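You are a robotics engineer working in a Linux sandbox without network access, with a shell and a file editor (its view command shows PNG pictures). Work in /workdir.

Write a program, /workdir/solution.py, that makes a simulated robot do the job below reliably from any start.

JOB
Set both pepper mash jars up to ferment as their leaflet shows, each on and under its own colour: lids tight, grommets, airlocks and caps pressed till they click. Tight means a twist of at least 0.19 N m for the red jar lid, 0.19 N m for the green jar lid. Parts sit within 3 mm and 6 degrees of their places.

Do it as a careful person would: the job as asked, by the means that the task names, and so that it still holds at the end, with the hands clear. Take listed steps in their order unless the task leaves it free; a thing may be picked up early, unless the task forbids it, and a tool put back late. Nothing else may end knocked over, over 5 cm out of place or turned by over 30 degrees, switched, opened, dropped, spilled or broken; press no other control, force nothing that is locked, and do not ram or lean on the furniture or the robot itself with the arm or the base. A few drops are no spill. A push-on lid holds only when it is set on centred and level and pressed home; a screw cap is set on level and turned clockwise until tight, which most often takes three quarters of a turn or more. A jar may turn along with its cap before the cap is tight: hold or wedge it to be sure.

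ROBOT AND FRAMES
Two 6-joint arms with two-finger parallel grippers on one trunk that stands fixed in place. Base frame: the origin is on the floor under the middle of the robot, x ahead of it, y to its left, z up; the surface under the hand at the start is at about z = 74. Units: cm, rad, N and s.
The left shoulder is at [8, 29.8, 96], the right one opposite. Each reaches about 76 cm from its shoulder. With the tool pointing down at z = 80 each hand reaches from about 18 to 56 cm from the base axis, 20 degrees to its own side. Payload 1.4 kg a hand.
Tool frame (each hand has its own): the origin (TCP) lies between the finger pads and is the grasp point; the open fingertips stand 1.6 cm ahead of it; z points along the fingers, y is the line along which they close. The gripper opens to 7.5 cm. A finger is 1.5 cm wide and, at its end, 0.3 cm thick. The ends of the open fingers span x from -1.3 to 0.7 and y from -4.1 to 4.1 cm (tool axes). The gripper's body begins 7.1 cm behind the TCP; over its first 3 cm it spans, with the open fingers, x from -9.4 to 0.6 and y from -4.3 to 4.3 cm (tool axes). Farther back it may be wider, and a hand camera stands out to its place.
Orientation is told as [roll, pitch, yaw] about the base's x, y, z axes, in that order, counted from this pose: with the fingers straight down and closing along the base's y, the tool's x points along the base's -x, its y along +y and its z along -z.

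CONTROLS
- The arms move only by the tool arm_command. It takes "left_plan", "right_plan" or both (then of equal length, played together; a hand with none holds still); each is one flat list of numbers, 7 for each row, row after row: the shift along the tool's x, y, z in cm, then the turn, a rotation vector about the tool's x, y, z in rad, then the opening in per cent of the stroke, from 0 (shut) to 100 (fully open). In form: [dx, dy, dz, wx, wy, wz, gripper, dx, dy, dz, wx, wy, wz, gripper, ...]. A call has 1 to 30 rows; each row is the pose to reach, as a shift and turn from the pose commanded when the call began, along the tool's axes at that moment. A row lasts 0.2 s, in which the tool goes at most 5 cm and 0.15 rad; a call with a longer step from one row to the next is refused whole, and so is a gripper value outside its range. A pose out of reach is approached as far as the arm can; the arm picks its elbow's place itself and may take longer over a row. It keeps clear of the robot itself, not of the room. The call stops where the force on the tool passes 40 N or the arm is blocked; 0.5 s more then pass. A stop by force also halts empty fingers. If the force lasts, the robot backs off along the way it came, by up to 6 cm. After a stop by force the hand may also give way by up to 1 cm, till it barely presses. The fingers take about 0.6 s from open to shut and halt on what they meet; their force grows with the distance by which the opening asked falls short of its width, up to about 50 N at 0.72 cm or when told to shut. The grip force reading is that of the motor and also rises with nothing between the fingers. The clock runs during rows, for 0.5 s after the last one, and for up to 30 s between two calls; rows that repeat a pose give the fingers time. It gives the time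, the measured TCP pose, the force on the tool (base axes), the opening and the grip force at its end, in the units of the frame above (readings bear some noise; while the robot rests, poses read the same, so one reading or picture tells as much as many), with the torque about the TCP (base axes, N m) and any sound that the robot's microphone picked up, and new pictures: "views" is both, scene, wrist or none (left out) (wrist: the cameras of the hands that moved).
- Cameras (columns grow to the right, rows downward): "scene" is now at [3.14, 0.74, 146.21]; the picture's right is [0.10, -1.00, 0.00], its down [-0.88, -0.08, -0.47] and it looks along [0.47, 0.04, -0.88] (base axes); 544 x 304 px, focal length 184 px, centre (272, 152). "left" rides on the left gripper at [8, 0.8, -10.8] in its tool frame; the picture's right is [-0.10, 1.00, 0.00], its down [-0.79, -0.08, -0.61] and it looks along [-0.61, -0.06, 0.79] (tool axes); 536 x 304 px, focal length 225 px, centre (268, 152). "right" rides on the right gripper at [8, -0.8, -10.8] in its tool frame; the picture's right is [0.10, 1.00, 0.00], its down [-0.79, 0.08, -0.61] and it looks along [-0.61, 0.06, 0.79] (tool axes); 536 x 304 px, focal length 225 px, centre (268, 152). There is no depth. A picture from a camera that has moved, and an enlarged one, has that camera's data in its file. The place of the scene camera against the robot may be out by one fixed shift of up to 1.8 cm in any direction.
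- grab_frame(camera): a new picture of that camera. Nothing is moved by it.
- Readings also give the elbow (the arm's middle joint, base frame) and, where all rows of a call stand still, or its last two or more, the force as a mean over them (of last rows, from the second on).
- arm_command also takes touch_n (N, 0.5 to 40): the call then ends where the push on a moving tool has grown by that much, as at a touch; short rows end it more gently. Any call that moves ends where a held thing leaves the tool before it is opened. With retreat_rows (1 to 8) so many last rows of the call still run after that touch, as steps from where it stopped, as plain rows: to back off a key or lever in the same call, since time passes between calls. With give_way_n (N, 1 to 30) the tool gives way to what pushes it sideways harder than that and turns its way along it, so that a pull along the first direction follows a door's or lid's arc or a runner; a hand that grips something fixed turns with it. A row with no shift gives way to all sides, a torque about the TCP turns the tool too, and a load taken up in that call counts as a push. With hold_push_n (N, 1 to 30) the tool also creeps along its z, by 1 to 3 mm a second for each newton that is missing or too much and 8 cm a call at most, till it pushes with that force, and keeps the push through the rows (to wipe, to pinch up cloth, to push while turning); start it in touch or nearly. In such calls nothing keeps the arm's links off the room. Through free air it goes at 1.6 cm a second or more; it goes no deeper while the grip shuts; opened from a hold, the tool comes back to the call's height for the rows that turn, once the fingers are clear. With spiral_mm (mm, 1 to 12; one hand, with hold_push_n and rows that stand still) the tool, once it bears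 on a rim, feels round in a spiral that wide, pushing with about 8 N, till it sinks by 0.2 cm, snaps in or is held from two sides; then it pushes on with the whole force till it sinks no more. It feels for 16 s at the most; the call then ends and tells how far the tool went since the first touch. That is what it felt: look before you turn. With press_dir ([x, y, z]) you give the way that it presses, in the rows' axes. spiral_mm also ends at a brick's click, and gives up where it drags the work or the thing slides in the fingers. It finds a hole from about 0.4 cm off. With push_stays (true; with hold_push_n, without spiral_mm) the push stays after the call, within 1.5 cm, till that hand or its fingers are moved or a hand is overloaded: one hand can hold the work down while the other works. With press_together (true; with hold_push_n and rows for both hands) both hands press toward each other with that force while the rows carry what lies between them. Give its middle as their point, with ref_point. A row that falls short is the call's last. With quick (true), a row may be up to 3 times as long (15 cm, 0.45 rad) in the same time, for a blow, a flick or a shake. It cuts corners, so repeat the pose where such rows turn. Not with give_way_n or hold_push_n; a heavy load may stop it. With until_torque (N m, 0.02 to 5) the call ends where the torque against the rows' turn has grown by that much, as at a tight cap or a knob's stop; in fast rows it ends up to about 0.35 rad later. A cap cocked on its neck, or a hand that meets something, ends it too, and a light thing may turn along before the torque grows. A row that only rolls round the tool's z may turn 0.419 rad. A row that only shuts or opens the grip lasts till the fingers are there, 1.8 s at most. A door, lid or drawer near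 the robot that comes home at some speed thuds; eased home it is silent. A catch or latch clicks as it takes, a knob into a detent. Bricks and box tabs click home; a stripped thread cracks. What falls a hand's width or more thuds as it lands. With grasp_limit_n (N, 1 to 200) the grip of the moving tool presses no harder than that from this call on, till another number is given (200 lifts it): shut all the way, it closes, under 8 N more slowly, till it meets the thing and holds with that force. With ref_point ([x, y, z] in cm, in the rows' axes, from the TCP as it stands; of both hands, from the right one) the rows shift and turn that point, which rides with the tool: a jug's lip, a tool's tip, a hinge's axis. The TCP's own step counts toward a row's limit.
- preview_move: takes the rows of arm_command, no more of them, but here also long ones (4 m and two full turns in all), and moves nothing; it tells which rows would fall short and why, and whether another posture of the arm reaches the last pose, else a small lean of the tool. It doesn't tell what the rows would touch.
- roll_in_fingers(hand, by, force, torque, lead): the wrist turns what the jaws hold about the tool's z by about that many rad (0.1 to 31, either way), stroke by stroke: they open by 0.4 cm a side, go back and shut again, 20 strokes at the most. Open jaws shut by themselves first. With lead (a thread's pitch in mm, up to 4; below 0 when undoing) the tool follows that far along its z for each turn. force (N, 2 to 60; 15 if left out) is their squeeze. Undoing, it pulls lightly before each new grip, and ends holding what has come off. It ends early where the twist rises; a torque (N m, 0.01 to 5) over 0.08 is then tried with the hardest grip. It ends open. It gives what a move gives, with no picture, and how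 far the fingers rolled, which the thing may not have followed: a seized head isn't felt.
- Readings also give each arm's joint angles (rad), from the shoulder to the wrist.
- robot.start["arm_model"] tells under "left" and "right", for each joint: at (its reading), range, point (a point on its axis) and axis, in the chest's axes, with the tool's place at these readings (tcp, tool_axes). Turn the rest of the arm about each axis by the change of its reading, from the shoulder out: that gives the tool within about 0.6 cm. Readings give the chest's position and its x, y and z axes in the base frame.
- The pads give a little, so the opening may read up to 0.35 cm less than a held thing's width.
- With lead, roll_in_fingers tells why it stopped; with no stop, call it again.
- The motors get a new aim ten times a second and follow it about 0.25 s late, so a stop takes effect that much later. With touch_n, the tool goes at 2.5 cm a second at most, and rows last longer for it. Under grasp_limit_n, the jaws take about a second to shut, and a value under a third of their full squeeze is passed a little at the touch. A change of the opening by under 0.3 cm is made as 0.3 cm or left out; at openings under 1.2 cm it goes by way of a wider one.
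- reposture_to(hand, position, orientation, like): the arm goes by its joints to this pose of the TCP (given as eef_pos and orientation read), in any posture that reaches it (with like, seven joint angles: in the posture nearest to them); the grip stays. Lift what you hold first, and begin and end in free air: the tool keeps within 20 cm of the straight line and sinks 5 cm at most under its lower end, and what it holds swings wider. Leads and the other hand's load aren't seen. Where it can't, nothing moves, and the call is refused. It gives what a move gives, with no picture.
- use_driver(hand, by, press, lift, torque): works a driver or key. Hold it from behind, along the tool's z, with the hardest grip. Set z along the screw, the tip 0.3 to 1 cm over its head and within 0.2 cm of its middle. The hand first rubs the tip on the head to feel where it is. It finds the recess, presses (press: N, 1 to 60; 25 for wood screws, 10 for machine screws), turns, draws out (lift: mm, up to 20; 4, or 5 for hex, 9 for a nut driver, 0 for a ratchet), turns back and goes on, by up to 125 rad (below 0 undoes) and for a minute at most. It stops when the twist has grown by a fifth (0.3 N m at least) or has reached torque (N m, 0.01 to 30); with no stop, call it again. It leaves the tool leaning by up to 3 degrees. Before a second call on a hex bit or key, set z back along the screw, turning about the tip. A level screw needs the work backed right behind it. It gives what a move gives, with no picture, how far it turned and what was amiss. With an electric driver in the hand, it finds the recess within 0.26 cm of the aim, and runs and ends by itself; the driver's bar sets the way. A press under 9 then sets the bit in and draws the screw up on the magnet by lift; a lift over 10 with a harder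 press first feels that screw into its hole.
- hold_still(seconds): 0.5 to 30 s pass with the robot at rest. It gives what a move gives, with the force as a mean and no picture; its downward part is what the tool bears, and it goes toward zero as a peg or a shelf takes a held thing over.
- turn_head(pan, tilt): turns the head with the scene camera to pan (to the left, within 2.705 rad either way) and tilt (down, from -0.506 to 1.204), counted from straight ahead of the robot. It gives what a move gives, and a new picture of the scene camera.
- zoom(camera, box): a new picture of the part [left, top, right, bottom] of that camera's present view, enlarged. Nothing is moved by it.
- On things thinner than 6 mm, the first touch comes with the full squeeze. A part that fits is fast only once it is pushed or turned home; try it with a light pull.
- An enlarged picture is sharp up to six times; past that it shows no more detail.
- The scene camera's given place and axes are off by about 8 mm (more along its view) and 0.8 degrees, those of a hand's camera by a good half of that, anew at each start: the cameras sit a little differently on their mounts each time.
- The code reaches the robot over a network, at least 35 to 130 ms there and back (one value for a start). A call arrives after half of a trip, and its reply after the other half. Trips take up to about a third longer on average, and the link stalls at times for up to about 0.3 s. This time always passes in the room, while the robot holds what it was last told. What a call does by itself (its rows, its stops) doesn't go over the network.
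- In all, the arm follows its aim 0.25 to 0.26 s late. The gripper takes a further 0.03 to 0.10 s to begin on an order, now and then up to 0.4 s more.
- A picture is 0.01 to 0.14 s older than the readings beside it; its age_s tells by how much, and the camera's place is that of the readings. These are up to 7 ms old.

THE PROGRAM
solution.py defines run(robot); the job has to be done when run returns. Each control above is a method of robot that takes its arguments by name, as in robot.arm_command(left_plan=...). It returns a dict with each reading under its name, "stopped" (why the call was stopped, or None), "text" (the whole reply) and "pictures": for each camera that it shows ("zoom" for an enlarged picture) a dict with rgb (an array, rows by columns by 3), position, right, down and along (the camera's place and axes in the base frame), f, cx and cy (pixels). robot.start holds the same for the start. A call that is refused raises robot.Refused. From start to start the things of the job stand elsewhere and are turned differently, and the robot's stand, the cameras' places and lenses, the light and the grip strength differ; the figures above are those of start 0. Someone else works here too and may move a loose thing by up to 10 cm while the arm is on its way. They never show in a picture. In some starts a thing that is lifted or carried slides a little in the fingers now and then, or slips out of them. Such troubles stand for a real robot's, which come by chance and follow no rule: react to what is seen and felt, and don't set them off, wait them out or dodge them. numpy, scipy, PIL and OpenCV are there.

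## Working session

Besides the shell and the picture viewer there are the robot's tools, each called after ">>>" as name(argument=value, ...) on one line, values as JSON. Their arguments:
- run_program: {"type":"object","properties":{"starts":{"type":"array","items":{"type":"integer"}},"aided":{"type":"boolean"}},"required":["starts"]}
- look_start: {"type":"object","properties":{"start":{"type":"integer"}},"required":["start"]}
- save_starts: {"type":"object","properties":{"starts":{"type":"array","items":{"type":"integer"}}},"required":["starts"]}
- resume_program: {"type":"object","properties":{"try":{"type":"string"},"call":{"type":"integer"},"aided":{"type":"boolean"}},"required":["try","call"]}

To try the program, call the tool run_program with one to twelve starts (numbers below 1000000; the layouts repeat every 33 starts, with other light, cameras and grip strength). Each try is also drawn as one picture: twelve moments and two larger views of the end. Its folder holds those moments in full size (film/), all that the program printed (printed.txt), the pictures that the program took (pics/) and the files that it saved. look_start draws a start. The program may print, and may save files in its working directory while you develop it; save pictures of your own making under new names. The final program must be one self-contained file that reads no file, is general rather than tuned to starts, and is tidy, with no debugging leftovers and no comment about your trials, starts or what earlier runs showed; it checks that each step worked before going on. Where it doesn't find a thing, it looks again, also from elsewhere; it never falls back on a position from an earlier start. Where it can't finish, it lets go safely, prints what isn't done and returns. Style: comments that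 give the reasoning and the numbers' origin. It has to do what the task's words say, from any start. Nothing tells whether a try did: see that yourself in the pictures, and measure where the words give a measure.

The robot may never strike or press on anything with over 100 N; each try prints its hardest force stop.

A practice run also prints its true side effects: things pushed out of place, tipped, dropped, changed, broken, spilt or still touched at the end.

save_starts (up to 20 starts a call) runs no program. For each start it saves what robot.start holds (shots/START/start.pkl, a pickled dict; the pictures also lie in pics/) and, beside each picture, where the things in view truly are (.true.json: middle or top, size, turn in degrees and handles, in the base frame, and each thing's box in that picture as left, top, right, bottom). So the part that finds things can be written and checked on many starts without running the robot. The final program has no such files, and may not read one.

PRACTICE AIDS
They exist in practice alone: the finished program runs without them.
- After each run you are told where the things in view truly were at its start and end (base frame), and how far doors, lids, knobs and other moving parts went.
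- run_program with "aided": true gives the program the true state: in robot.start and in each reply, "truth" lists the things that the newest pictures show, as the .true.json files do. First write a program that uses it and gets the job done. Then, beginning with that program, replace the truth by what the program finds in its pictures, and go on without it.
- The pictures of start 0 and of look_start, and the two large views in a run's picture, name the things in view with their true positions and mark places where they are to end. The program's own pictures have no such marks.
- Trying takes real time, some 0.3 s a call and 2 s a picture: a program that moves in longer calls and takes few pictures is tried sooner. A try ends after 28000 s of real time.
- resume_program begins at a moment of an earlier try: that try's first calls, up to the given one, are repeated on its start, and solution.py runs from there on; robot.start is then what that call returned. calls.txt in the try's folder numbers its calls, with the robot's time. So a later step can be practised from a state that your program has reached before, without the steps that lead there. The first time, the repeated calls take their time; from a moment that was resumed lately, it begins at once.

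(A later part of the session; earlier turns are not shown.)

View /workdir/tmp/a.png

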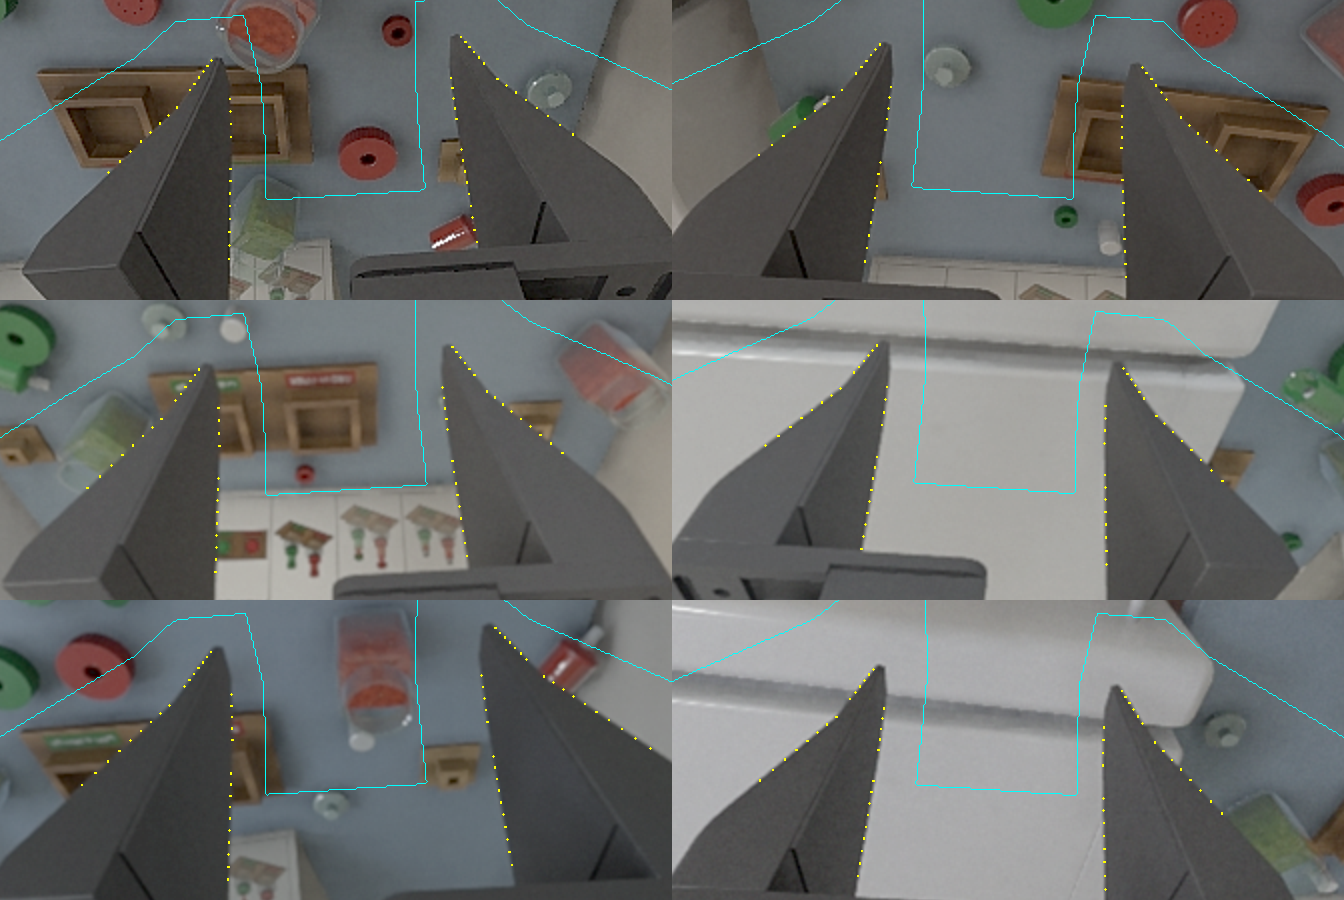

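```bash
cd /workdir && wc -l src/*.py tmp/devtools.py && cat mk.sh ex.sh py
```

```text
   10 src/a_head.py
  142 src/b_kin.py
  105 src/c_shapes.py
  123 src/d_belief.py
  255 src/e_vision.py
  167 src/g_hand.py
   29 tmp/devtools.py
  831 total
cat src/*.py tmp/devtools.py > dev.py
cat dev.py $1 | grep -v "^from mont" > solution.py
#!/bin/bash
PYTHONPATH=/workdir:$PYTHONPATH OMP_NUM_THREADS=1 OPENBLAS_NUM_THREADS=1 exec python3 "$@"
```

```bash
cd /workdir && cat src/a_head.py src/b_kin.py src/c_shapes.py
```

```text
"""Sets both pepper mash jars up to ferment, in the order of their leaflet.

The scene camera finds the parts. From then on one Kalman filter keeps the poses of all
parts, the cameras' mounts and the errors of the arms' joints, and every picture of a hand
camera corrects it by the edges of the parts' known shapes. Each part is picked up with a
lean of the hand that also reaches its place, or else is first put down nearer.
"""
import cv2
import numpy as np
from scipy.spatial.transform import Rotation


# ---------------------------------------------------------------------------
# Rigid poses and the arm's kinematics (cm, rad; poses are 4 x 4 matrices)
# ---------------------------------------------------------------------------

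SIDE = {"left": 1, "right": -1}
TOOL_DOWN = np.diag([-1.0, 1.0, -1.0])  # the tool's axes at orientation [0, 0, 0]
UP = np.array([0.0, 0.0, 1.0])

# Link lengths and joint ranges, from robot.start["arm_model"]. The third of the
# seven joints that are read is a dummy and is left out everywhere.
YAW_AXIS = np.array([6.0, 30.0, 96.0])
SHOULDER_OUT, UPPER_ARM, FOREARM, ELBOW_STRAIGHT = 2.0, 26.41, 25.22, 0.24
WRIST_LINK, HAND_LENGTH, HAND_CRANK = 7.40, 16.63, 4.40
JOINT_LOW = np.array([-2.58, -1.53, ELBOW_STRAIGHT, -1.536, 0.035, -2.06])
JOINT_HIGH = np.array([3.01, 2.05, 3.05, 1.536, 3.10, 2.06])


def turn(axis, angle):
    """Rotation matrices about x, y or z (axis 0, 1, 2); angle may be an array."""
    angle = np.asarray(angle, float)
    i, j = (axis + 1) % 3, (axis + 2) % 3
    R = np.zeros(angle.shape + (3, 3))
    R[..., axis, axis] = 1.0
    R[..., i, i] = R[..., j, j] = np.cos(angle)
    R[..., j, i] = np.sin(angle)
    R[..., i, j] = -np.sin(angle)
    return R


def frame(R=np.eye(3), p=(0.0, 0.0, 0.0)):
    R, p = np.asarray(R, float), np.asarray(p, float)
    M = np.zeros(np.broadcast_shapes(R.shape[:-2], p.shape[:-1]) + (4, 4))
    M[..., :3, :3], M[..., :3, 3], M[..., 3, 3] = R, p, 1.0
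    return M


def shift(x=0.0, y=0.0, z=0.0):
    return frame(p=(x, y, z))


def inverse(M):
    Rt = np.swapaxes(M[..., :3, :3], -1, -2)
    return frame(Rt, -(Rt @ M[..., :3, 3:])[..., 0])


def carry(M, points):
    """Points given in the frame M, in M's parent frame."""
    return np.asarray(points, float) @ np.swapaxes(M[..., :3, :3], -1, -2) + (
        M[..., None, :3, 3] if M.ndim > 2 else M[:3, 3])


def rotvec(R):
    return Rotation.from_matrix(R).as_rotvec()


def rotmat(vector):
    return Rotation.from_rotvec(vector).as_matrix()


def unit(v):
    return v / np.maximum(np.linalg.norm(v, axis=-1, keepdims=True), 1e-9)


def wrap(angle, period=2 * np.pi):
    return (angle + period / 2) % period - period / 2


def tool_pose(point, heading=0.0, lean=0.0):
    """The fingers point down and, by lean, towards the heading; they close level."""
    return frame(turn(2, heading) @ turn(1, -np.asarray(lean, float)) @ TOOL_DOWN, point)


def between(A, B, share):
    """Poses on the straight way from A to B."""
    share = np.asarray(share, float)[:, None]
    return frame(A[:3, :3] @ rotmat(share * rotvec(A[:3, :3].T @ B[:3, :3])),
                 A[:3, 3] + share * (B[:3, 3] - A[:3, 3]))


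def links(q, side):
    """Frames of upper arm, forearm, wrist link, roll motor and tool at joint angles q."""
    q = np.asarray(q, float)
    yaw = turn(2, -side * q[..., 0])
    upper = yaw @ turn(1, q[..., 1])
    fore = yaw @ turn(1, q[..., 1] + q[..., 2] - ELBOW_STRAIGHT)
    wrist = yaw @ turn(1, q[..., 1] + q[..., 2] + q[..., 3])
    motor = wrist @ turn(0, -side * (q[..., 4] - np.pi / 2))
    tool = motor @ turn(2, -side * q[..., 5])
    p0 = YAW_AXIS * [1, side, 1] + SHOULDER_OUT * yaw[..., 0]
    p1 = p0 + UPPER_ARM * upper[..., 2]
    p2 = p1 + FOREARM * fore[..., 2]
    p3 = p2 + WRIST_LINK * wrist[..., 2]
    p4 = p3 + HAND_CRANK * tool[..., 0] + HAND_LENGTH * tool[..., 2]
    return [frame(*f) for f in ((upper, p0), (fore, p1), (wrist, p2), (motor, p3), (tool, p4))]


def forward(q, side):
    return links(q, side)[-1]


def solve(M, side):
    """Joint angles (elbow up) for tool poses M, and how far they keep from their limits.

    The margin is in rad; below zero the pose is out of reach.
    """
    R = M[..., :3, :3]
    v = M[..., :3, 3] - HAND_CRANK * R[..., 0] - HAND_LENGTH * R[..., 2] - YAW_AXIS * [1, side, 1]
    azimuth = np.arctan2(v[..., 1], v[..., 0])
    R = turn(2, -azimuth) @ R
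    pitch = np.arctan2(R[..., 0, 2], R[..., 2, 2])
    pitch = wrap(pitch - 2.4) + 2.4
    sideways = -np.arcsin(np.clip(R[..., 1, 2], -1, 1))
    roll = np.arctan2(R[..., 1, 0], R[..., 1, 1])
    out = np.hypot(v[..., 0], v[..., 1]) - SHOULDER_OUT - WRIST_LINK * np.sin(pitch)
    rise = v[..., 2] - WRIST_LINK * np.cos(pitch)
    cosine = (out ** 2 + rise ** 2 - UPPER_ARM ** 2 - FOREARM ** 2) / (2 * UPPER_ARM * FOREARM)
    bend = np.arccos(np.clip(cosine, -1, 1))
    shoulder = np.arctan2(out, rise) - np.arctan2(FOREARM * np.sin(bend), UPPER_ARM + FOREARM * np.cos(bend))
    elbow = bend + ELBOW_STRAIGHT
    q = np.stack([-side * azimuth, shoulder, elbow, pitch - shoulder - elbow,
                  np.pi / 2 - side * sideways, -side * roll], -1)
    margin = np.minimum(q - JOINT_LOW, JOINT_HIGH - q).min(-1)
    return q, np.where(cosine > 1, 1 - cosine, margin)


def jacobian(q, side):
    """Columns: the shift at the base's origin and the turn that each joint gives the tool."""
    upper, fore, wrist, motor, _ = links(q, side)
    axes = np.stack([np.broadcast_to(-side * UP, upper[..., :3, 1].shape), upper[..., :3, 1], fore[..., :3, 1],
                     wrist[..., :3, 1], -side * wrist[..., :3, 0], -side * motor[..., :3, 2]], -2)
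    points = np.stack([np.broadcast_to(YAW_AXIS * [1, side, 1], upper[..., :3, 3].shape)]
                      + [link[..., :3, 3] for link in (upper, fore, wrist, motor, motor)], -2)
    return np.swapaxes(np.concatenate([np.cross(points, axes), axes], -1), -1, -2)


def torques(q, side, point, force, moment=(0.0, 0.0, 0.0)):
    """Joint torques (N m) with which the tool exerts a force at one of its points, and a moment."""
    place = (forward(q, side) @ np.r_[point, 1.0])[..., :3]
    wrench = np.concatenate([np.broadcast_to(force, place.shape), np.cross(place, force) + 100 * np.asarray(moment)], -1)
    return (wrench[..., None, :] @ jacobian(q, side))[..., 0, :] / 100


# ---------------------------------------------------------------------------
# The shapes of the things. Sizes are in cm, measured in close-up pictures.
# A thing's own frame has its origin under its middle, and z points up as it is fitted.
# ---------------------------------------------------------------------------

TABLE_Z = 74.0


class Shape:
    """Edges that show in a picture, and the solids behind them.

    Edges are rings (radius, height), the outlines of barrels (radius, from, to), and lines
    (point, point). Solids are drums (radius, from, to) and boxes (low corner, high corner).
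    Where a thing is of glass, only the boxes of its filling hide edges.
    """

    def __init__(self, rings=(), barrels=(), lines=(), drums=(), boxes=(), filling=None):
        self.rings, self.barrels, self.drums, self.boxes = rings, barrels, drums, boxes
        self.opaque = (drums, boxes) if filling is None else ((), filling)
        self.lines = np.array(lines, float).reshape(-1, 2, 3)
        corners = [(s * r, s * r, z) for r, z0, z1 in drums for s, z in ((-1, z0), (1, z1))]
        corners += [corner for box in boxes for corner in box]
        self.low, self.high = np.min(corners, 0), np.max(corners, 0)
        self.middle = (self.low + self.high) / 2
        self.size = np.linalg.norm(self.high - self.low) / 2

    def distance(self, points):
        """How far points in the shape's frame lie outside it."""
        out, height = np.hypot(points[..., 0], points[..., 1]), points[..., 2]
        beyond = [np.stack([out - r, np.maximum(z0 - height, height - z1)], -1) for r, z0, z1 in self.drums]
        beyond += [np.maximum(low - points, points - high) for low, high in self.boxes]
        return np.min([np.linalg.norm(np.maximum(b, 0), axis=-1) + np.minimum(b.max(-1), 0) for b in beyond], 0)

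    def skin(self):
        """Points round the ends of the solids, which stand for a carried thing."""
        around = np.arange(12) * np.pi / 6
        points = [(r * np.cos(a), r * np.sin(a), z) for r, z0, z1 in self.drums for z in (z0, z1) for a in around]
        for low, high in self.boxes:
            points += list(np.stack(np.meshgrid(*np.linspace(low, high, 3).T), -1).reshape(-1, 3))
        return np.array(points)


def oblong(x, y, half_x, half_y, z, trim):
    """The four edges of a level rectangle, each shortened by trim at both ends."""
    a, b = half_x - trim, half_y - trim
    return ([((x - a, y + s * half_y, z), (x + a, y + s * half_y, z)) for s in (-1, 1)]
            + [((x + s * half_x, y - b, z), (x + s * half_x, y + b, z)) for s in (-1, 1)])


def block(x, y, half_x, half_y, z0, z1):
    return np.array([(x - half_x, y - half_y, z0), (x + half_x, y + half_y, z1)])


def finger_shape(side):
    """The outline of one finger as its hand's camera sees it; the pad lies in y = 0."""
    lines = np.array(FINGER_LINES) * [1, side, 1]
    return Shape(lines=lines, boxes=[block(0, side * 0.5, 2.0, 0.5, -3.5, 1.5)], filling=[])


FINGER_LINES = [((-0.7, 0, 1.2), (-2.0, 0, -0.1)), ((-2.4, 0, -0.7), (-4.1, 0, -3.4)),
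                ((0.7, 0.33, 1.3), (0.9, 0.6, -0.9)), ((1.0, 0.85, -1.5), (1.25, 1.9, -4.4))]
POCKET_X, POCKET_Y, POCKET_FLOOR = 5.79, 0.57, 1.0
LABEL_Y = -4.26

SHAPES = {
    "stand": Shape(
        lines=oblong(0, 0, 11.5, 5.56, POCKET_FLOOR, 0.3) + oblong(0, 0, 11.42, 5.48, 0, 0.3)
        + [edge for x in (-POCKET_X, POCKET_X) for edge in oblong(x, POCKET_Y, 3.68, 3.68, 3.13, 0.2)
           + oblong(x, POCKET_Y, 2.88, 2.88, 3.13, 0.2) + oblong(x, LABEL_Y, 3.45, 0.87, POCKET_FLOOR, 0.1)],
        boxes=[block(0, 0, 11.43, 5.49, 0, POCKET_FLOOR)]
        + [block(x, POCKET_Y, 3.68, 3.68, 0, 3.13) for x in (-POCKET_X, POCKET_X)]),
    "rack": Shape(
        lines=oblong(0, 0, 2.8, 2.8, 0.44, 0.2) + oblong(0, 0, 1.36, 1.36, 2.32, 0.1)
        + oblong(0, 0, 0.54, 0.54, 2.32, 0.05),
        boxes=[block(0, 0, 2.8, 2.8, 0, 0.44), block(0, 0, 1.36, 1.36, 0, 2.32)]),
    "jar": Shape(
        rings=[(2.42, 9.12), (2.1, 9.12)], barrels=[(2.42, 7.6, 9.1)],
        lines=oblong(0, 0, 2.55, 2.55, 5.7, 0.4) + oblong(0, 0, 2.55, 2.55, 0.43, 0.4)
        + [((x, y, 1.0), (x, y, 5.5)) for x in (-2.53, 2.53) for y in (-2.53, 2.53)],
        drums=[(2.42, 7.0, 9.15)], boxes=[block(0, 0, 2.8, 2.8, 0, 7.2)],
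        filling=[block(0, 0, 2.53, 2.53, 0.43, 5.7)]),
    "weight": Shape(
        rings=[(1.91, 0), (1.91, 0.75), (0.72, 2.12)], barrels=[(1.91, 0, 0.75), (0.72, 0.9, 2.1)],
        drums=[(1.91, 0, 0.77), (0.72, 0, 2.14)]),
    "lid": Shape(
        rings=[(2.8, 1.73), (0.72, 1.73), (2.78, 0)], barrels=[(2.78, 0, 1.73)], drums=[(2.78, 0, 1.73)]),
    "grommet": Shape(
        rings=[(1.19, 1.5), (0.45, 1.5), (1.19, 0.52), (0.71, 0)], barrels=[(1.19, 0.52, 1.5), (0.71, 0, 0.5)],
        drums=[(1.19, 0.52, 1.5), (0.71, 0, 0.6)]),
    "airlock": Shape(
        rings=[(1.69, 2.45), (1.63, 6.7), (0.45, 0.05), (0.83, 1.67)], barrels=[(1.61, 2.5, 6.6), (0.46, 0.1, 1.6)],
        drums=[(1.62, 2.45, 6.7), (0.45, 0, 2.0), (0.83, 1.67, 2.5), (1.3, 2.05, 2.5)]),
    "bell": Shape(
        rings=[(0.96, 2.94), (1.11, 2.78), (1.11, 0)], barrels=[(1.11, 0, 2.78)],
        drums=[(1.11, 0, 2.78), (0.96, 0, 2.94)]),
    "cap": Shape(
        rings=[(1.85, 1.54), (1.97, 0)], barrels=[(1.97, 0, 1.43)], drums=[(1.97, 0, 1.43), (1.85, 0, 1.54)]),
    "leaflet": Shape(
        lines=[((0, y, 0.5), (0, y, 30.0)) for y in (-21.0, 21.0)] + [((0, -20.5, 0), (0, 20.5, 0))],
        boxes=[block(0.3, 0, 0.3, 21.0, 0, 30.6)]),
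    "left finger": finger_shape(1),
    "right finger": finger_shape(-1),
}
```

```bash
cd /workdir && cat src/d_belief.py src/e_vision.py
```

```text
# ---------------------------------------------------------------------------
# What is known of the poses, and how well
# ---------------------------------------------------------------------------

def spread(across_cm, up_cm, tilt_deg, yaw_deg):
    """How far a pose may be off: one standard deviation for each part of a nudge."""
    return np.r_[across_cm, across_cm, up_cm, np.radians([tilt_deg, tilt_deg, yaw_deg])]


def nudged(pose, step, pivot):
    """The pose shifted by step[:3] and turned by step[3:] about the pivot."""
    R = rotmat(step[3:])
    return frame(R, pivot + step[:3] - R @ pivot) @ pose


def offset_from(pose, prior, pivot):
    """The step of nudged() that leads from the prior to the pose; pivot is in their own frame."""
    return np.r_[carry(pose, pivot) - carry(prior, pivot), rotvec(pose[:3, :3] @ prior[:3, :3].T)]


def about(point):
    """Turns a nudge about the base's origin into the same nudge about the point."""
    matrix = np.eye(6)
    matrix[:3, 3:] = np.cross(point, np.eye(3))
    return matrix


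class Belief:
    """An iterated Kalman filter. Its members hold their own values; it holds their covariance."""

    def __init__(self):
        self.covariance = np.zeros((0, 0))
        self.members = []

    def enrol(self, member, sigma):
        size = len(self.covariance)
        member.block = slice(size, size + len(sigma))
        self.covariance = np.pad(self.covariance, (0, len(sigma)))
        self.members.append(member)
        self.loosen(member, sigma)

    def loosen(self, member, sigma, keep=1.0):
        """Adds doubt; keep is the share of the old error that lasts."""
        keep = np.broadcast_to(keep, len(sigma))
        self.covariance[member.block] *= keep[:, None]
        self.covariance[:, member.block] *= keep
        self.covariance[member.block, member.block] += np.diag(np.square(sigma))

    def absorb(self, rounds):
        """Takes in one measurement, which a generator makes anew after each step.

        A round gives the slopes of its residuals by the state, the residuals, their weights,
        and the size from which a residual is taken for a mistake.
        """
        size = len(self.covariance)
        moved, gain = np.zeros(size), np.eye(size)
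        for slopes, found, weight, tolerance in rounds:
            step = np.zeros(size)
            for ease in (3.0, 1.5, 1.0, 1.0):
                miss = (found - slopes @ step) / (ease * tolerance)
                weighted = slopes * (weight / (1 + miss ** 2) ** 2)[:, None]
                gain = np.eye(size) + self.covariance @ (weighted.T @ slopes)
                step = np.linalg.solve(gain, self.covariance @ (weighted.T @ found) - moved)
            moved += step
            for member in self.members:
                member.nudge(step[member.block])
        narrowed = np.linalg.solve(gain, self.covariance)
        self.covariance = (narrowed + narrowed.T) / 2


class Node:
    """A pose that rides on a parent: the table, another thing or a hand."""

    def __init__(self, belief, parent, pose, sigma, pivot=(0.0, 0.0, 0.0)):
        self.belief, self.parent, self.pivot = belief, parent, np.asarray(pivot, float)
        self.pose = pose
        belief.enrol(self, sigma)

    @property
    def pose(self):
        return self.parent.pose @ self.local if self.parent else self.local

    @pose.setter
    def pose(self, pose):
        self.local = inverse(self.parent.pose) @ pose if self.parent else pose

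    def put(self, parent, pose, sigma):
        """Starts afresh on another parent; sigma is along the parent's axes."""
        self.parent = parent
        self.pose = pose
        self.belief.loosen(self, sigma, keep=0.0)

    def nudge(self, step):
        if step.any():
            self.local = nudged(self.local, step, carry(self.local, self.pivot))

    def slopes(self):
        """The nudge about the base's origin that a step of the filter's state gives it."""
        slopes = self.parent.slopes() if self.parent else np.zeros((6, len(self.belief.covariance)))
        axes = self.parent.pose[:3, :3] if self.parent else np.eye(3)
        slopes[:, self.block] = about(-carry(self.pose, self.pivot)) @ np.kron(np.eye(2), axes)
        return slopes

    def doubt(self, other):
        """The standard deviation of its place against the other's, at its worst, in cm."""
        slopes = (about(carry(self.pose, self.pivot)) @ (self.slopes() - other.slopes()))[:3]
        return np.sqrt(max(np.linalg.eigvalsh(slopes @ self.belief.covariance @ slopes.T)[-1], 0.0))


class Thing(Node):
    def __init__(self, parent, kind, colour, pose, sigma):
        self.kind, self.colour, self.shape = kind, colour, SHAPES[kind]
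        super().__init__(parent.belief, parent, pose, sigma, self.shape.middle)

    @property
    def name(self):
        return f"{self.colour} {self.kind}" if self.colour else self.kind

    @property
    def middle(self):
        return carry(self.pose, self.pivot)


# ---------------------------------------------------------------------------
# Fitting known shapes to pictures by their edges
# ---------------------------------------------------------------------------

def camera_pose(picture):
    axes = np.c_[picture["right"], picture["down"], picture["along"]]
    return frame(Rotation.from_matrix(axes).as_matrix(), picture["position"])


class View:
    """A picture and its camera, whose pose is the filter's and not the one that is told."""

    def __init__(self, picture, camera, covers=()):
        self.rgb, self.camera, self.f = picture["rgb"], camera, float(picture["f"])
        self.centre = np.array([picture["cx"], picture["cy"]]) - 0.5  # of pixel middles
        self.height, self.width = self.rgb.shape[:2]
        self.smooth = cv2.GaussianBlur(self.rgb.astype(np.float32), (0, 0), 0.8)
        self.covered = np.zeros((self.height, self.width), np.uint8)  # by the robot itself
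        for corners in covers:
            pixels = np.clip(self.project(corners), -20000, 20000).astype(np.int32)
            cv2.fillConvexPoly(self.covered, cv2.convexHull(pixels), 1)

    @property
    def eye(self):
        return self.camera.pose[:3, 3]

    def project(self, points):
        local = carry(inverse(self.camera.pose), points)
        return self.centre + self.f * local[..., :2] / np.maximum(local[..., 2:], 0.5)

    def depth(self, points):
        pose = self.camera.pose
        return (np.asarray(points) - pose[:3, 3]) @ pose[:3, 2]

    def scale(self, thing):
        """Pixels to a cm at the thing."""
        return self.f / max(self.depth(thing.middle), 3.0)

    def inside(self, pixels, border=2):
        return ((pixels > border) & (pixels < (self.width - 1 - border, self.height - 1 - border))).all(-1)

    def sample(self, pixels, image=None):
        pixels = np.asarray(pixels, np.float32)
        return cv2.remap(self.smooth if image is None else image, pixels[..., 0], pixels[..., 1],
                         cv2.INTER_LINEAR, borderMode=cv2.BORDER_REPLICATE)

    def on_plane(self, pixels, height):
        """Where the rays of the pixels meet a level plane."""
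        pixels = np.asarray(pixels, float)
        rays = np.concatenate([(pixels - self.centre) / self.f, np.ones(pixels.shape[:-1] + (1,))], -1)
        rays = rays @ self.camera.pose[:3, :3].T
        return self.eye + rays * (height - self.eye[2]) / np.minimum(rays[..., 2:], -1e-3)


def outline(shape, eye, step):
    """Points on the shape's edges about step apart, and their tangents; all in its own frame."""
    points, tangents = [], []
    lines = list(shape.lines)
    for radius, z in shape.rings:
        count = int(np.clip(2 * np.pi * radius / step, 10, 90))
        a = np.arange(count) * 2 * np.pi / count
        points.append(np.c_[radius * np.cos(a), radius * np.sin(a), np.full(count, z)])
        tangents.append(np.c_[-np.sin(a), np.cos(a), np.zeros(count)])
    away = np.hypot(eye[0], eye[1])
    for radius, z0, z1 in shape.barrels:
        if away > 1.2 * radius:
            for a in np.arctan2(eye[1], eye[0]) + np.array([-1, 1]) * np.arccos(radius / away):
                lines.append(np.array([(radius * np.cos(a), radius * np.sin(a), z) for z in (z0, z1)]))
    for a, b in lines:
        count = int(np.clip(np.linalg.norm(b - a) / step, 1, 40))
        points.append(a + (b - a) * ((np.arange(count) + 0.5) / count)[:, None])
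        tangents.append(np.tile(unit(b - a), (count, 1)))
    return np.concatenate(points), np.concatenate(tangents)


def hidden(points, eye, thing):
    """Which of the points the thing hides from the eye."""
    skin = 0.03  # solids are shrunk by this, so that they don't hide their own edges
    back = inverse(thing.pose)
    p = carry(back, points)
    d = carry(back, eye) - p
    d = np.where(np.abs(d) < 1e-9, 1e-9, d)
    result = np.zeros(len(p), bool)
    drums, boxes = thing.shape.opaque
    for low, high in boxes:
        a, b = (low + skin - p) / d, (high - skin - p) / d
        result |= np.maximum(np.minimum(a, b).max(1), 0) < np.minimum(np.maximum(a, b).min(1), 1)
    flat = d[:, 0] ** 2 + d[:, 1] ** 2
    nearest = -(p[:, 0] * d[:, 0] + p[:, 1] * d[:, 1]) / flat
    miss = p[:, 0] ** 2 + p[:, 1] ** 2 - nearest ** 2 * flat
    for radius, z0, z1 in drums:
        half = np.sqrt(np.maximum((radius - skin) ** 2 - miss, 0) / flat)
        a, b = (z0 + skin - p[:, 2]) / d[:, 2], (z1 - skin - p[:, 2]) / d[:, 2]
        result |= (np.maximum(np.maximum(np.minimum(a, b), nearest - half), 0)
                   < np.minimum(np.minimum(np.maximum(a, b), nearest + half), 1))
    return result


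def visible_edges(view, thing, others, step, border=2):
    """Points on the edges of the thing that the view shows (own frame), and their tangents."""
    eye, pose, middle = view.eye, thing.pose, thing.middle
    depth = view.depth(middle)
    reach = view.f * thing.shape.size / max(depth - thing.shape.size, 1.0)
    if depth < 3 or not view.inside(view.project(middle), border - reach):
        return np.zeros((0, 3)), np.zeros((0, 3))
    local, tangents = outline(thing.shape, carry(inverse(pose), eye), step)
    points = carry(pose, local)
    pixels = view.project(points)
    keep = view.inside(pixels, border) & (view.depth(points) > 2) & ~hidden(points, eye, thing)
    if "finger" not in thing.kind:
        keep &= view.sample(pixels[None], view.covered)[0] == 0
    sight = unit(middle - eye)
    for other in others:
        offset = other.middle - eye
        near = np.linalg.norm(offset - (offset @ sight) * sight) < other.shape.size + thing.shape.size
        if other is not thing and near:
            keep &= ~hidden(points, eye, other)
    return local[keep], tangents[keep]


def across(view, pose, local, tangents):
    """Edge points in the base frame, their pixels, and the edges' unit normals in the picture."""
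    points = carry(pose, local)
    pixels = view.project(points)
    along = unit(view.project(carry(pose, local + 0.01 * tangents)) - pixels)
    return points, pixels, np.c_[-along[:, 1], along[:, 0]]


def contrast(step, level):
    """Strength of a colour step. A change of hue counts more than one of brightness,
    which shadows make as well; dividing by the level evens out the light."""
    bright = (step * unit(level + 4.0)).sum(-1)
    hue = np.maximum((step ** 2).sum(-1) - bright ** 2, 0)
    return np.sqrt(bright ** 2 + 6.0 * hue) / (np.linalg.norm(level, axis=-1) + 25.0)


def find_edges(view, pixels, normals, window):
    """For each point the offset of the best edge within about window pixels, and a weight."""
    stride = max(0.5, window / 8)
    reach = int(np.ceil(1.5 * window / stride))
    offsets = np.arange(-reach - 1, reach + 2) * stride
    line = pixels[:, None] + offsets[:, None] * normals[:, None]
    sideways = 1.5 * max(stride, 1.0) * np.c_[normals[:, 1], -normals[:, 0]][:, None]
    colours = sum(view.sample(line + s * sideways) for s in (-1, 0, 1)) / 3
    strength = contrast((colours[:, 2:] - colours[:, :-2]) / min(stride, 1.0),
                        (colours[:, 2:] + colours[:, :-2]) / 2)
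    offsets, before, here, after = offsets[2:-2], strength[:, :-2], strength[:, 1:-1], strength[:, 2:]
    peaks = np.where((here >= before) & (here > after), here, 0)
    best = np.argmax(np.sqrt(peaks) * np.exp(-0.5 * (offsets / window) ** 2), 1)
    rows = np.arange(len(best))
    a, b, c, peak = before[rows, best], here[rows, best], after[rows, best], peaks[rows, best]
    found = offsets[best] + stride * np.clip(0.5 * (a - c) / np.minimum(a - 2 * b + c, -1e-9), -1, 1)
    return found, peak ** 2 / (peak ** 2 + 0.06 ** 2)  # grain alone gives about 0.02


def edge_field(view, middle, half, shrink):
    """For a shrunk square round a pixel: (cos 2a, sin 2a) of each edge normal a, 0 off edges."""
    grid = middle + shrink * np.stack(np.meshgrid(*[np.arange(-half, half + 1)] * 2), -1)
    taps = [(0, 0)] if shrink < 1.3 else 0.4 * shrink * np.array([(-1, -1), (-1, 1), (1, -1), (1, 1)])
    image = sum(view.sample(grid + tap) for tap in taps) / len(taps)
    dx, dy = (cv2.Sobel(image, cv2.CV_32F, *order, scale=0.25) for order in ((1, 0), (0, 1)))
    xx, yy, diagonal = (contrast(step, image) ** 2 for step in (dx, dy, dx + dy))
    field = np.dstack([xx - yy, diagonal - xx - yy]) / (xx + yy + 0.06 ** 2)[..., None]
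    return cv2.GaussianBlur((field * view.inside(grid, 0)[..., None]).astype(np.float32), (0, 0), 0.8)


def search(view, thing, others, reach, poses=None):
    """Slides the thing's outline over the picture, by up to reach cm, for each of the poses.

    Gives the best share of matching edges, its pose and its shift in pixels.
    """
    start, per_cm = thing.local, view.scale(thing)
    best = (0.0, thing.pose, np.zeros(2))
    shrink = max(1.0, per_cm * thing.shape.size / 70, per_cm / 11)
    slide = int(np.ceil(reach * per_cm / shrink))
    templates = []
    for pose in [thing.pose] if poses is None else poses:
        thing.pose = pose
        local, tangents = visible_edges(view, thing, others, 2.5 * shrink / per_cm)
        if len(local) >= 10:
            templates.append((pose,) + across(view, pose, local, tangents)[1:])
    thing.local = start
    if not templates:
        return best
    everywhere = np.concatenate([pixels for _, pixels, _ in templates])
    middle = (everywhere.min(0) + everywhere.max(0)) / 2
    half = int(np.abs(everywhere - middle).max() / shrink) + 1
    field = edge_field(view, middle, half + slide, shrink)
    far = np.hypot(*np.meshgrid(*[np.arange(-slide, slide + 1)] * 2)) / slide
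    for pose, pixels, normals in templates:
        columns, rows = np.rint((pixels - middle) / shrink).astype(int).T + half
        stamp = np.zeros((2 * half + 1, 2 * half + 1, 2), np.float32)
        doubled = np.c_[normals[:, 0] ** 2 - normals[:, 1] ** 2, 2 * normals[:, 0] * normals[:, 1]]
        np.add.at(stamp, (rows, columns), doubled / len(pixels))
        score = cv2.matchTemplate(field, stamp, cv2.TM_CCORR) - 0.05 * far ** 2
        row, column = np.unravel_index(np.argmax(score), score.shape)
        if score[row, column] > best[0]:
            best = (float(score[row, column]), pose, shrink * (np.array([column, row]) - slide))
    return best


def edge_slopes(view, thing, points, normals):
    """How many pixels edge points move along their normals for a step of the filter's state."""
    pose = view.camera.pose
    local = carry(inverse(pose), points)
    depth = local[:, 2:]
    pull = view.f / depth * np.c_[normals, -(normals * local[:, :2]).sum(1, keepdims=True) / depth] @ pose[:3, :3].T
    return np.c_[pull, np.cross(points, pull)] @ (thing.slopes() - view.camera.slopes())


MATCH = 0.25  # share of matching edges from which a search counts as a find; bare table gives 0.1


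def fit(views, things, scenery):
    """Corrects the belief by pictures that were taken from one place.

    Gives for each thing in view the share of its edges that were met, 0 if it isn't there.
    """
    met, sights = {}, {}
    for thing in things:
        counts = [len(visible_edges(view, thing, scenery, 0.3)[0]) for view in views]
        view = views[np.argmax([count * view.f ** 0.4 for count, view in zip(counts, views)])]
        local, tangents = visible_edges(view, thing, scenery, max(0.12, 4.0 / view.scale(thing)))
        if len(local) >= 10 and view.scale(thing) * thing.shape.size > 6:
            met[thing] = 0.0
            reach = np.clip(0.3 + 3.5 * thing.doubt(view.camera), 0.5, 4.0)
            score, _, slide = search(view, thing, scenery, reach)
            if score > MATCH:
                sights[thing] = (view, local, tangents, across(view, thing.pose, local, tangents)[1] + slide, reach)

    def rounds():
        # First the finds of the search are brought to agree, then each edge is looked for,
        # ever more narrowly. Neighbouring points err alike, so a thing counts as 20 at most.
        for rough, width in [(True, 1.0), (True, 0.4), (True, 0.15)] + [(False, w) for w in (0.25, 0.15, 0.1, 0.06, 0.05)]:
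            parts = []
            for thing, (view, local, tangents, searched, reach) in sights.items():
                per_cm = view.scale(thing)
                points, pixels, normals = across(view, thing.pose, local, tangents)
                if rough:
                    window = 2 * max(width * reach, 0.3) * per_cm
                    found, weight, noise = ((searched - pixels) * normals).sum(1), np.ones(len(local)), 0.3 * per_cm
                else:
                    window = max(width * per_cm, 1.2)
                    found, weight = find_edges(view, pixels, normals, window)
                    noise = max(0.45, 0.35 * window)
                    met[thing] = float(np.mean(weight * (np.abs(found) < max(1.0, 0.05 * per_cm))))
                parts.append((edge_slopes(view, thing, points, normals), found,
                              weight / noise ** 2 / max(1.0, len(local) / 20), np.full(len(local), 0.6 * window)))
            yield [np.concatenate(column) for column in zip(*parts)]

    if sights:
        views[0].camera.belief.absorb(rounds())
    return met
```

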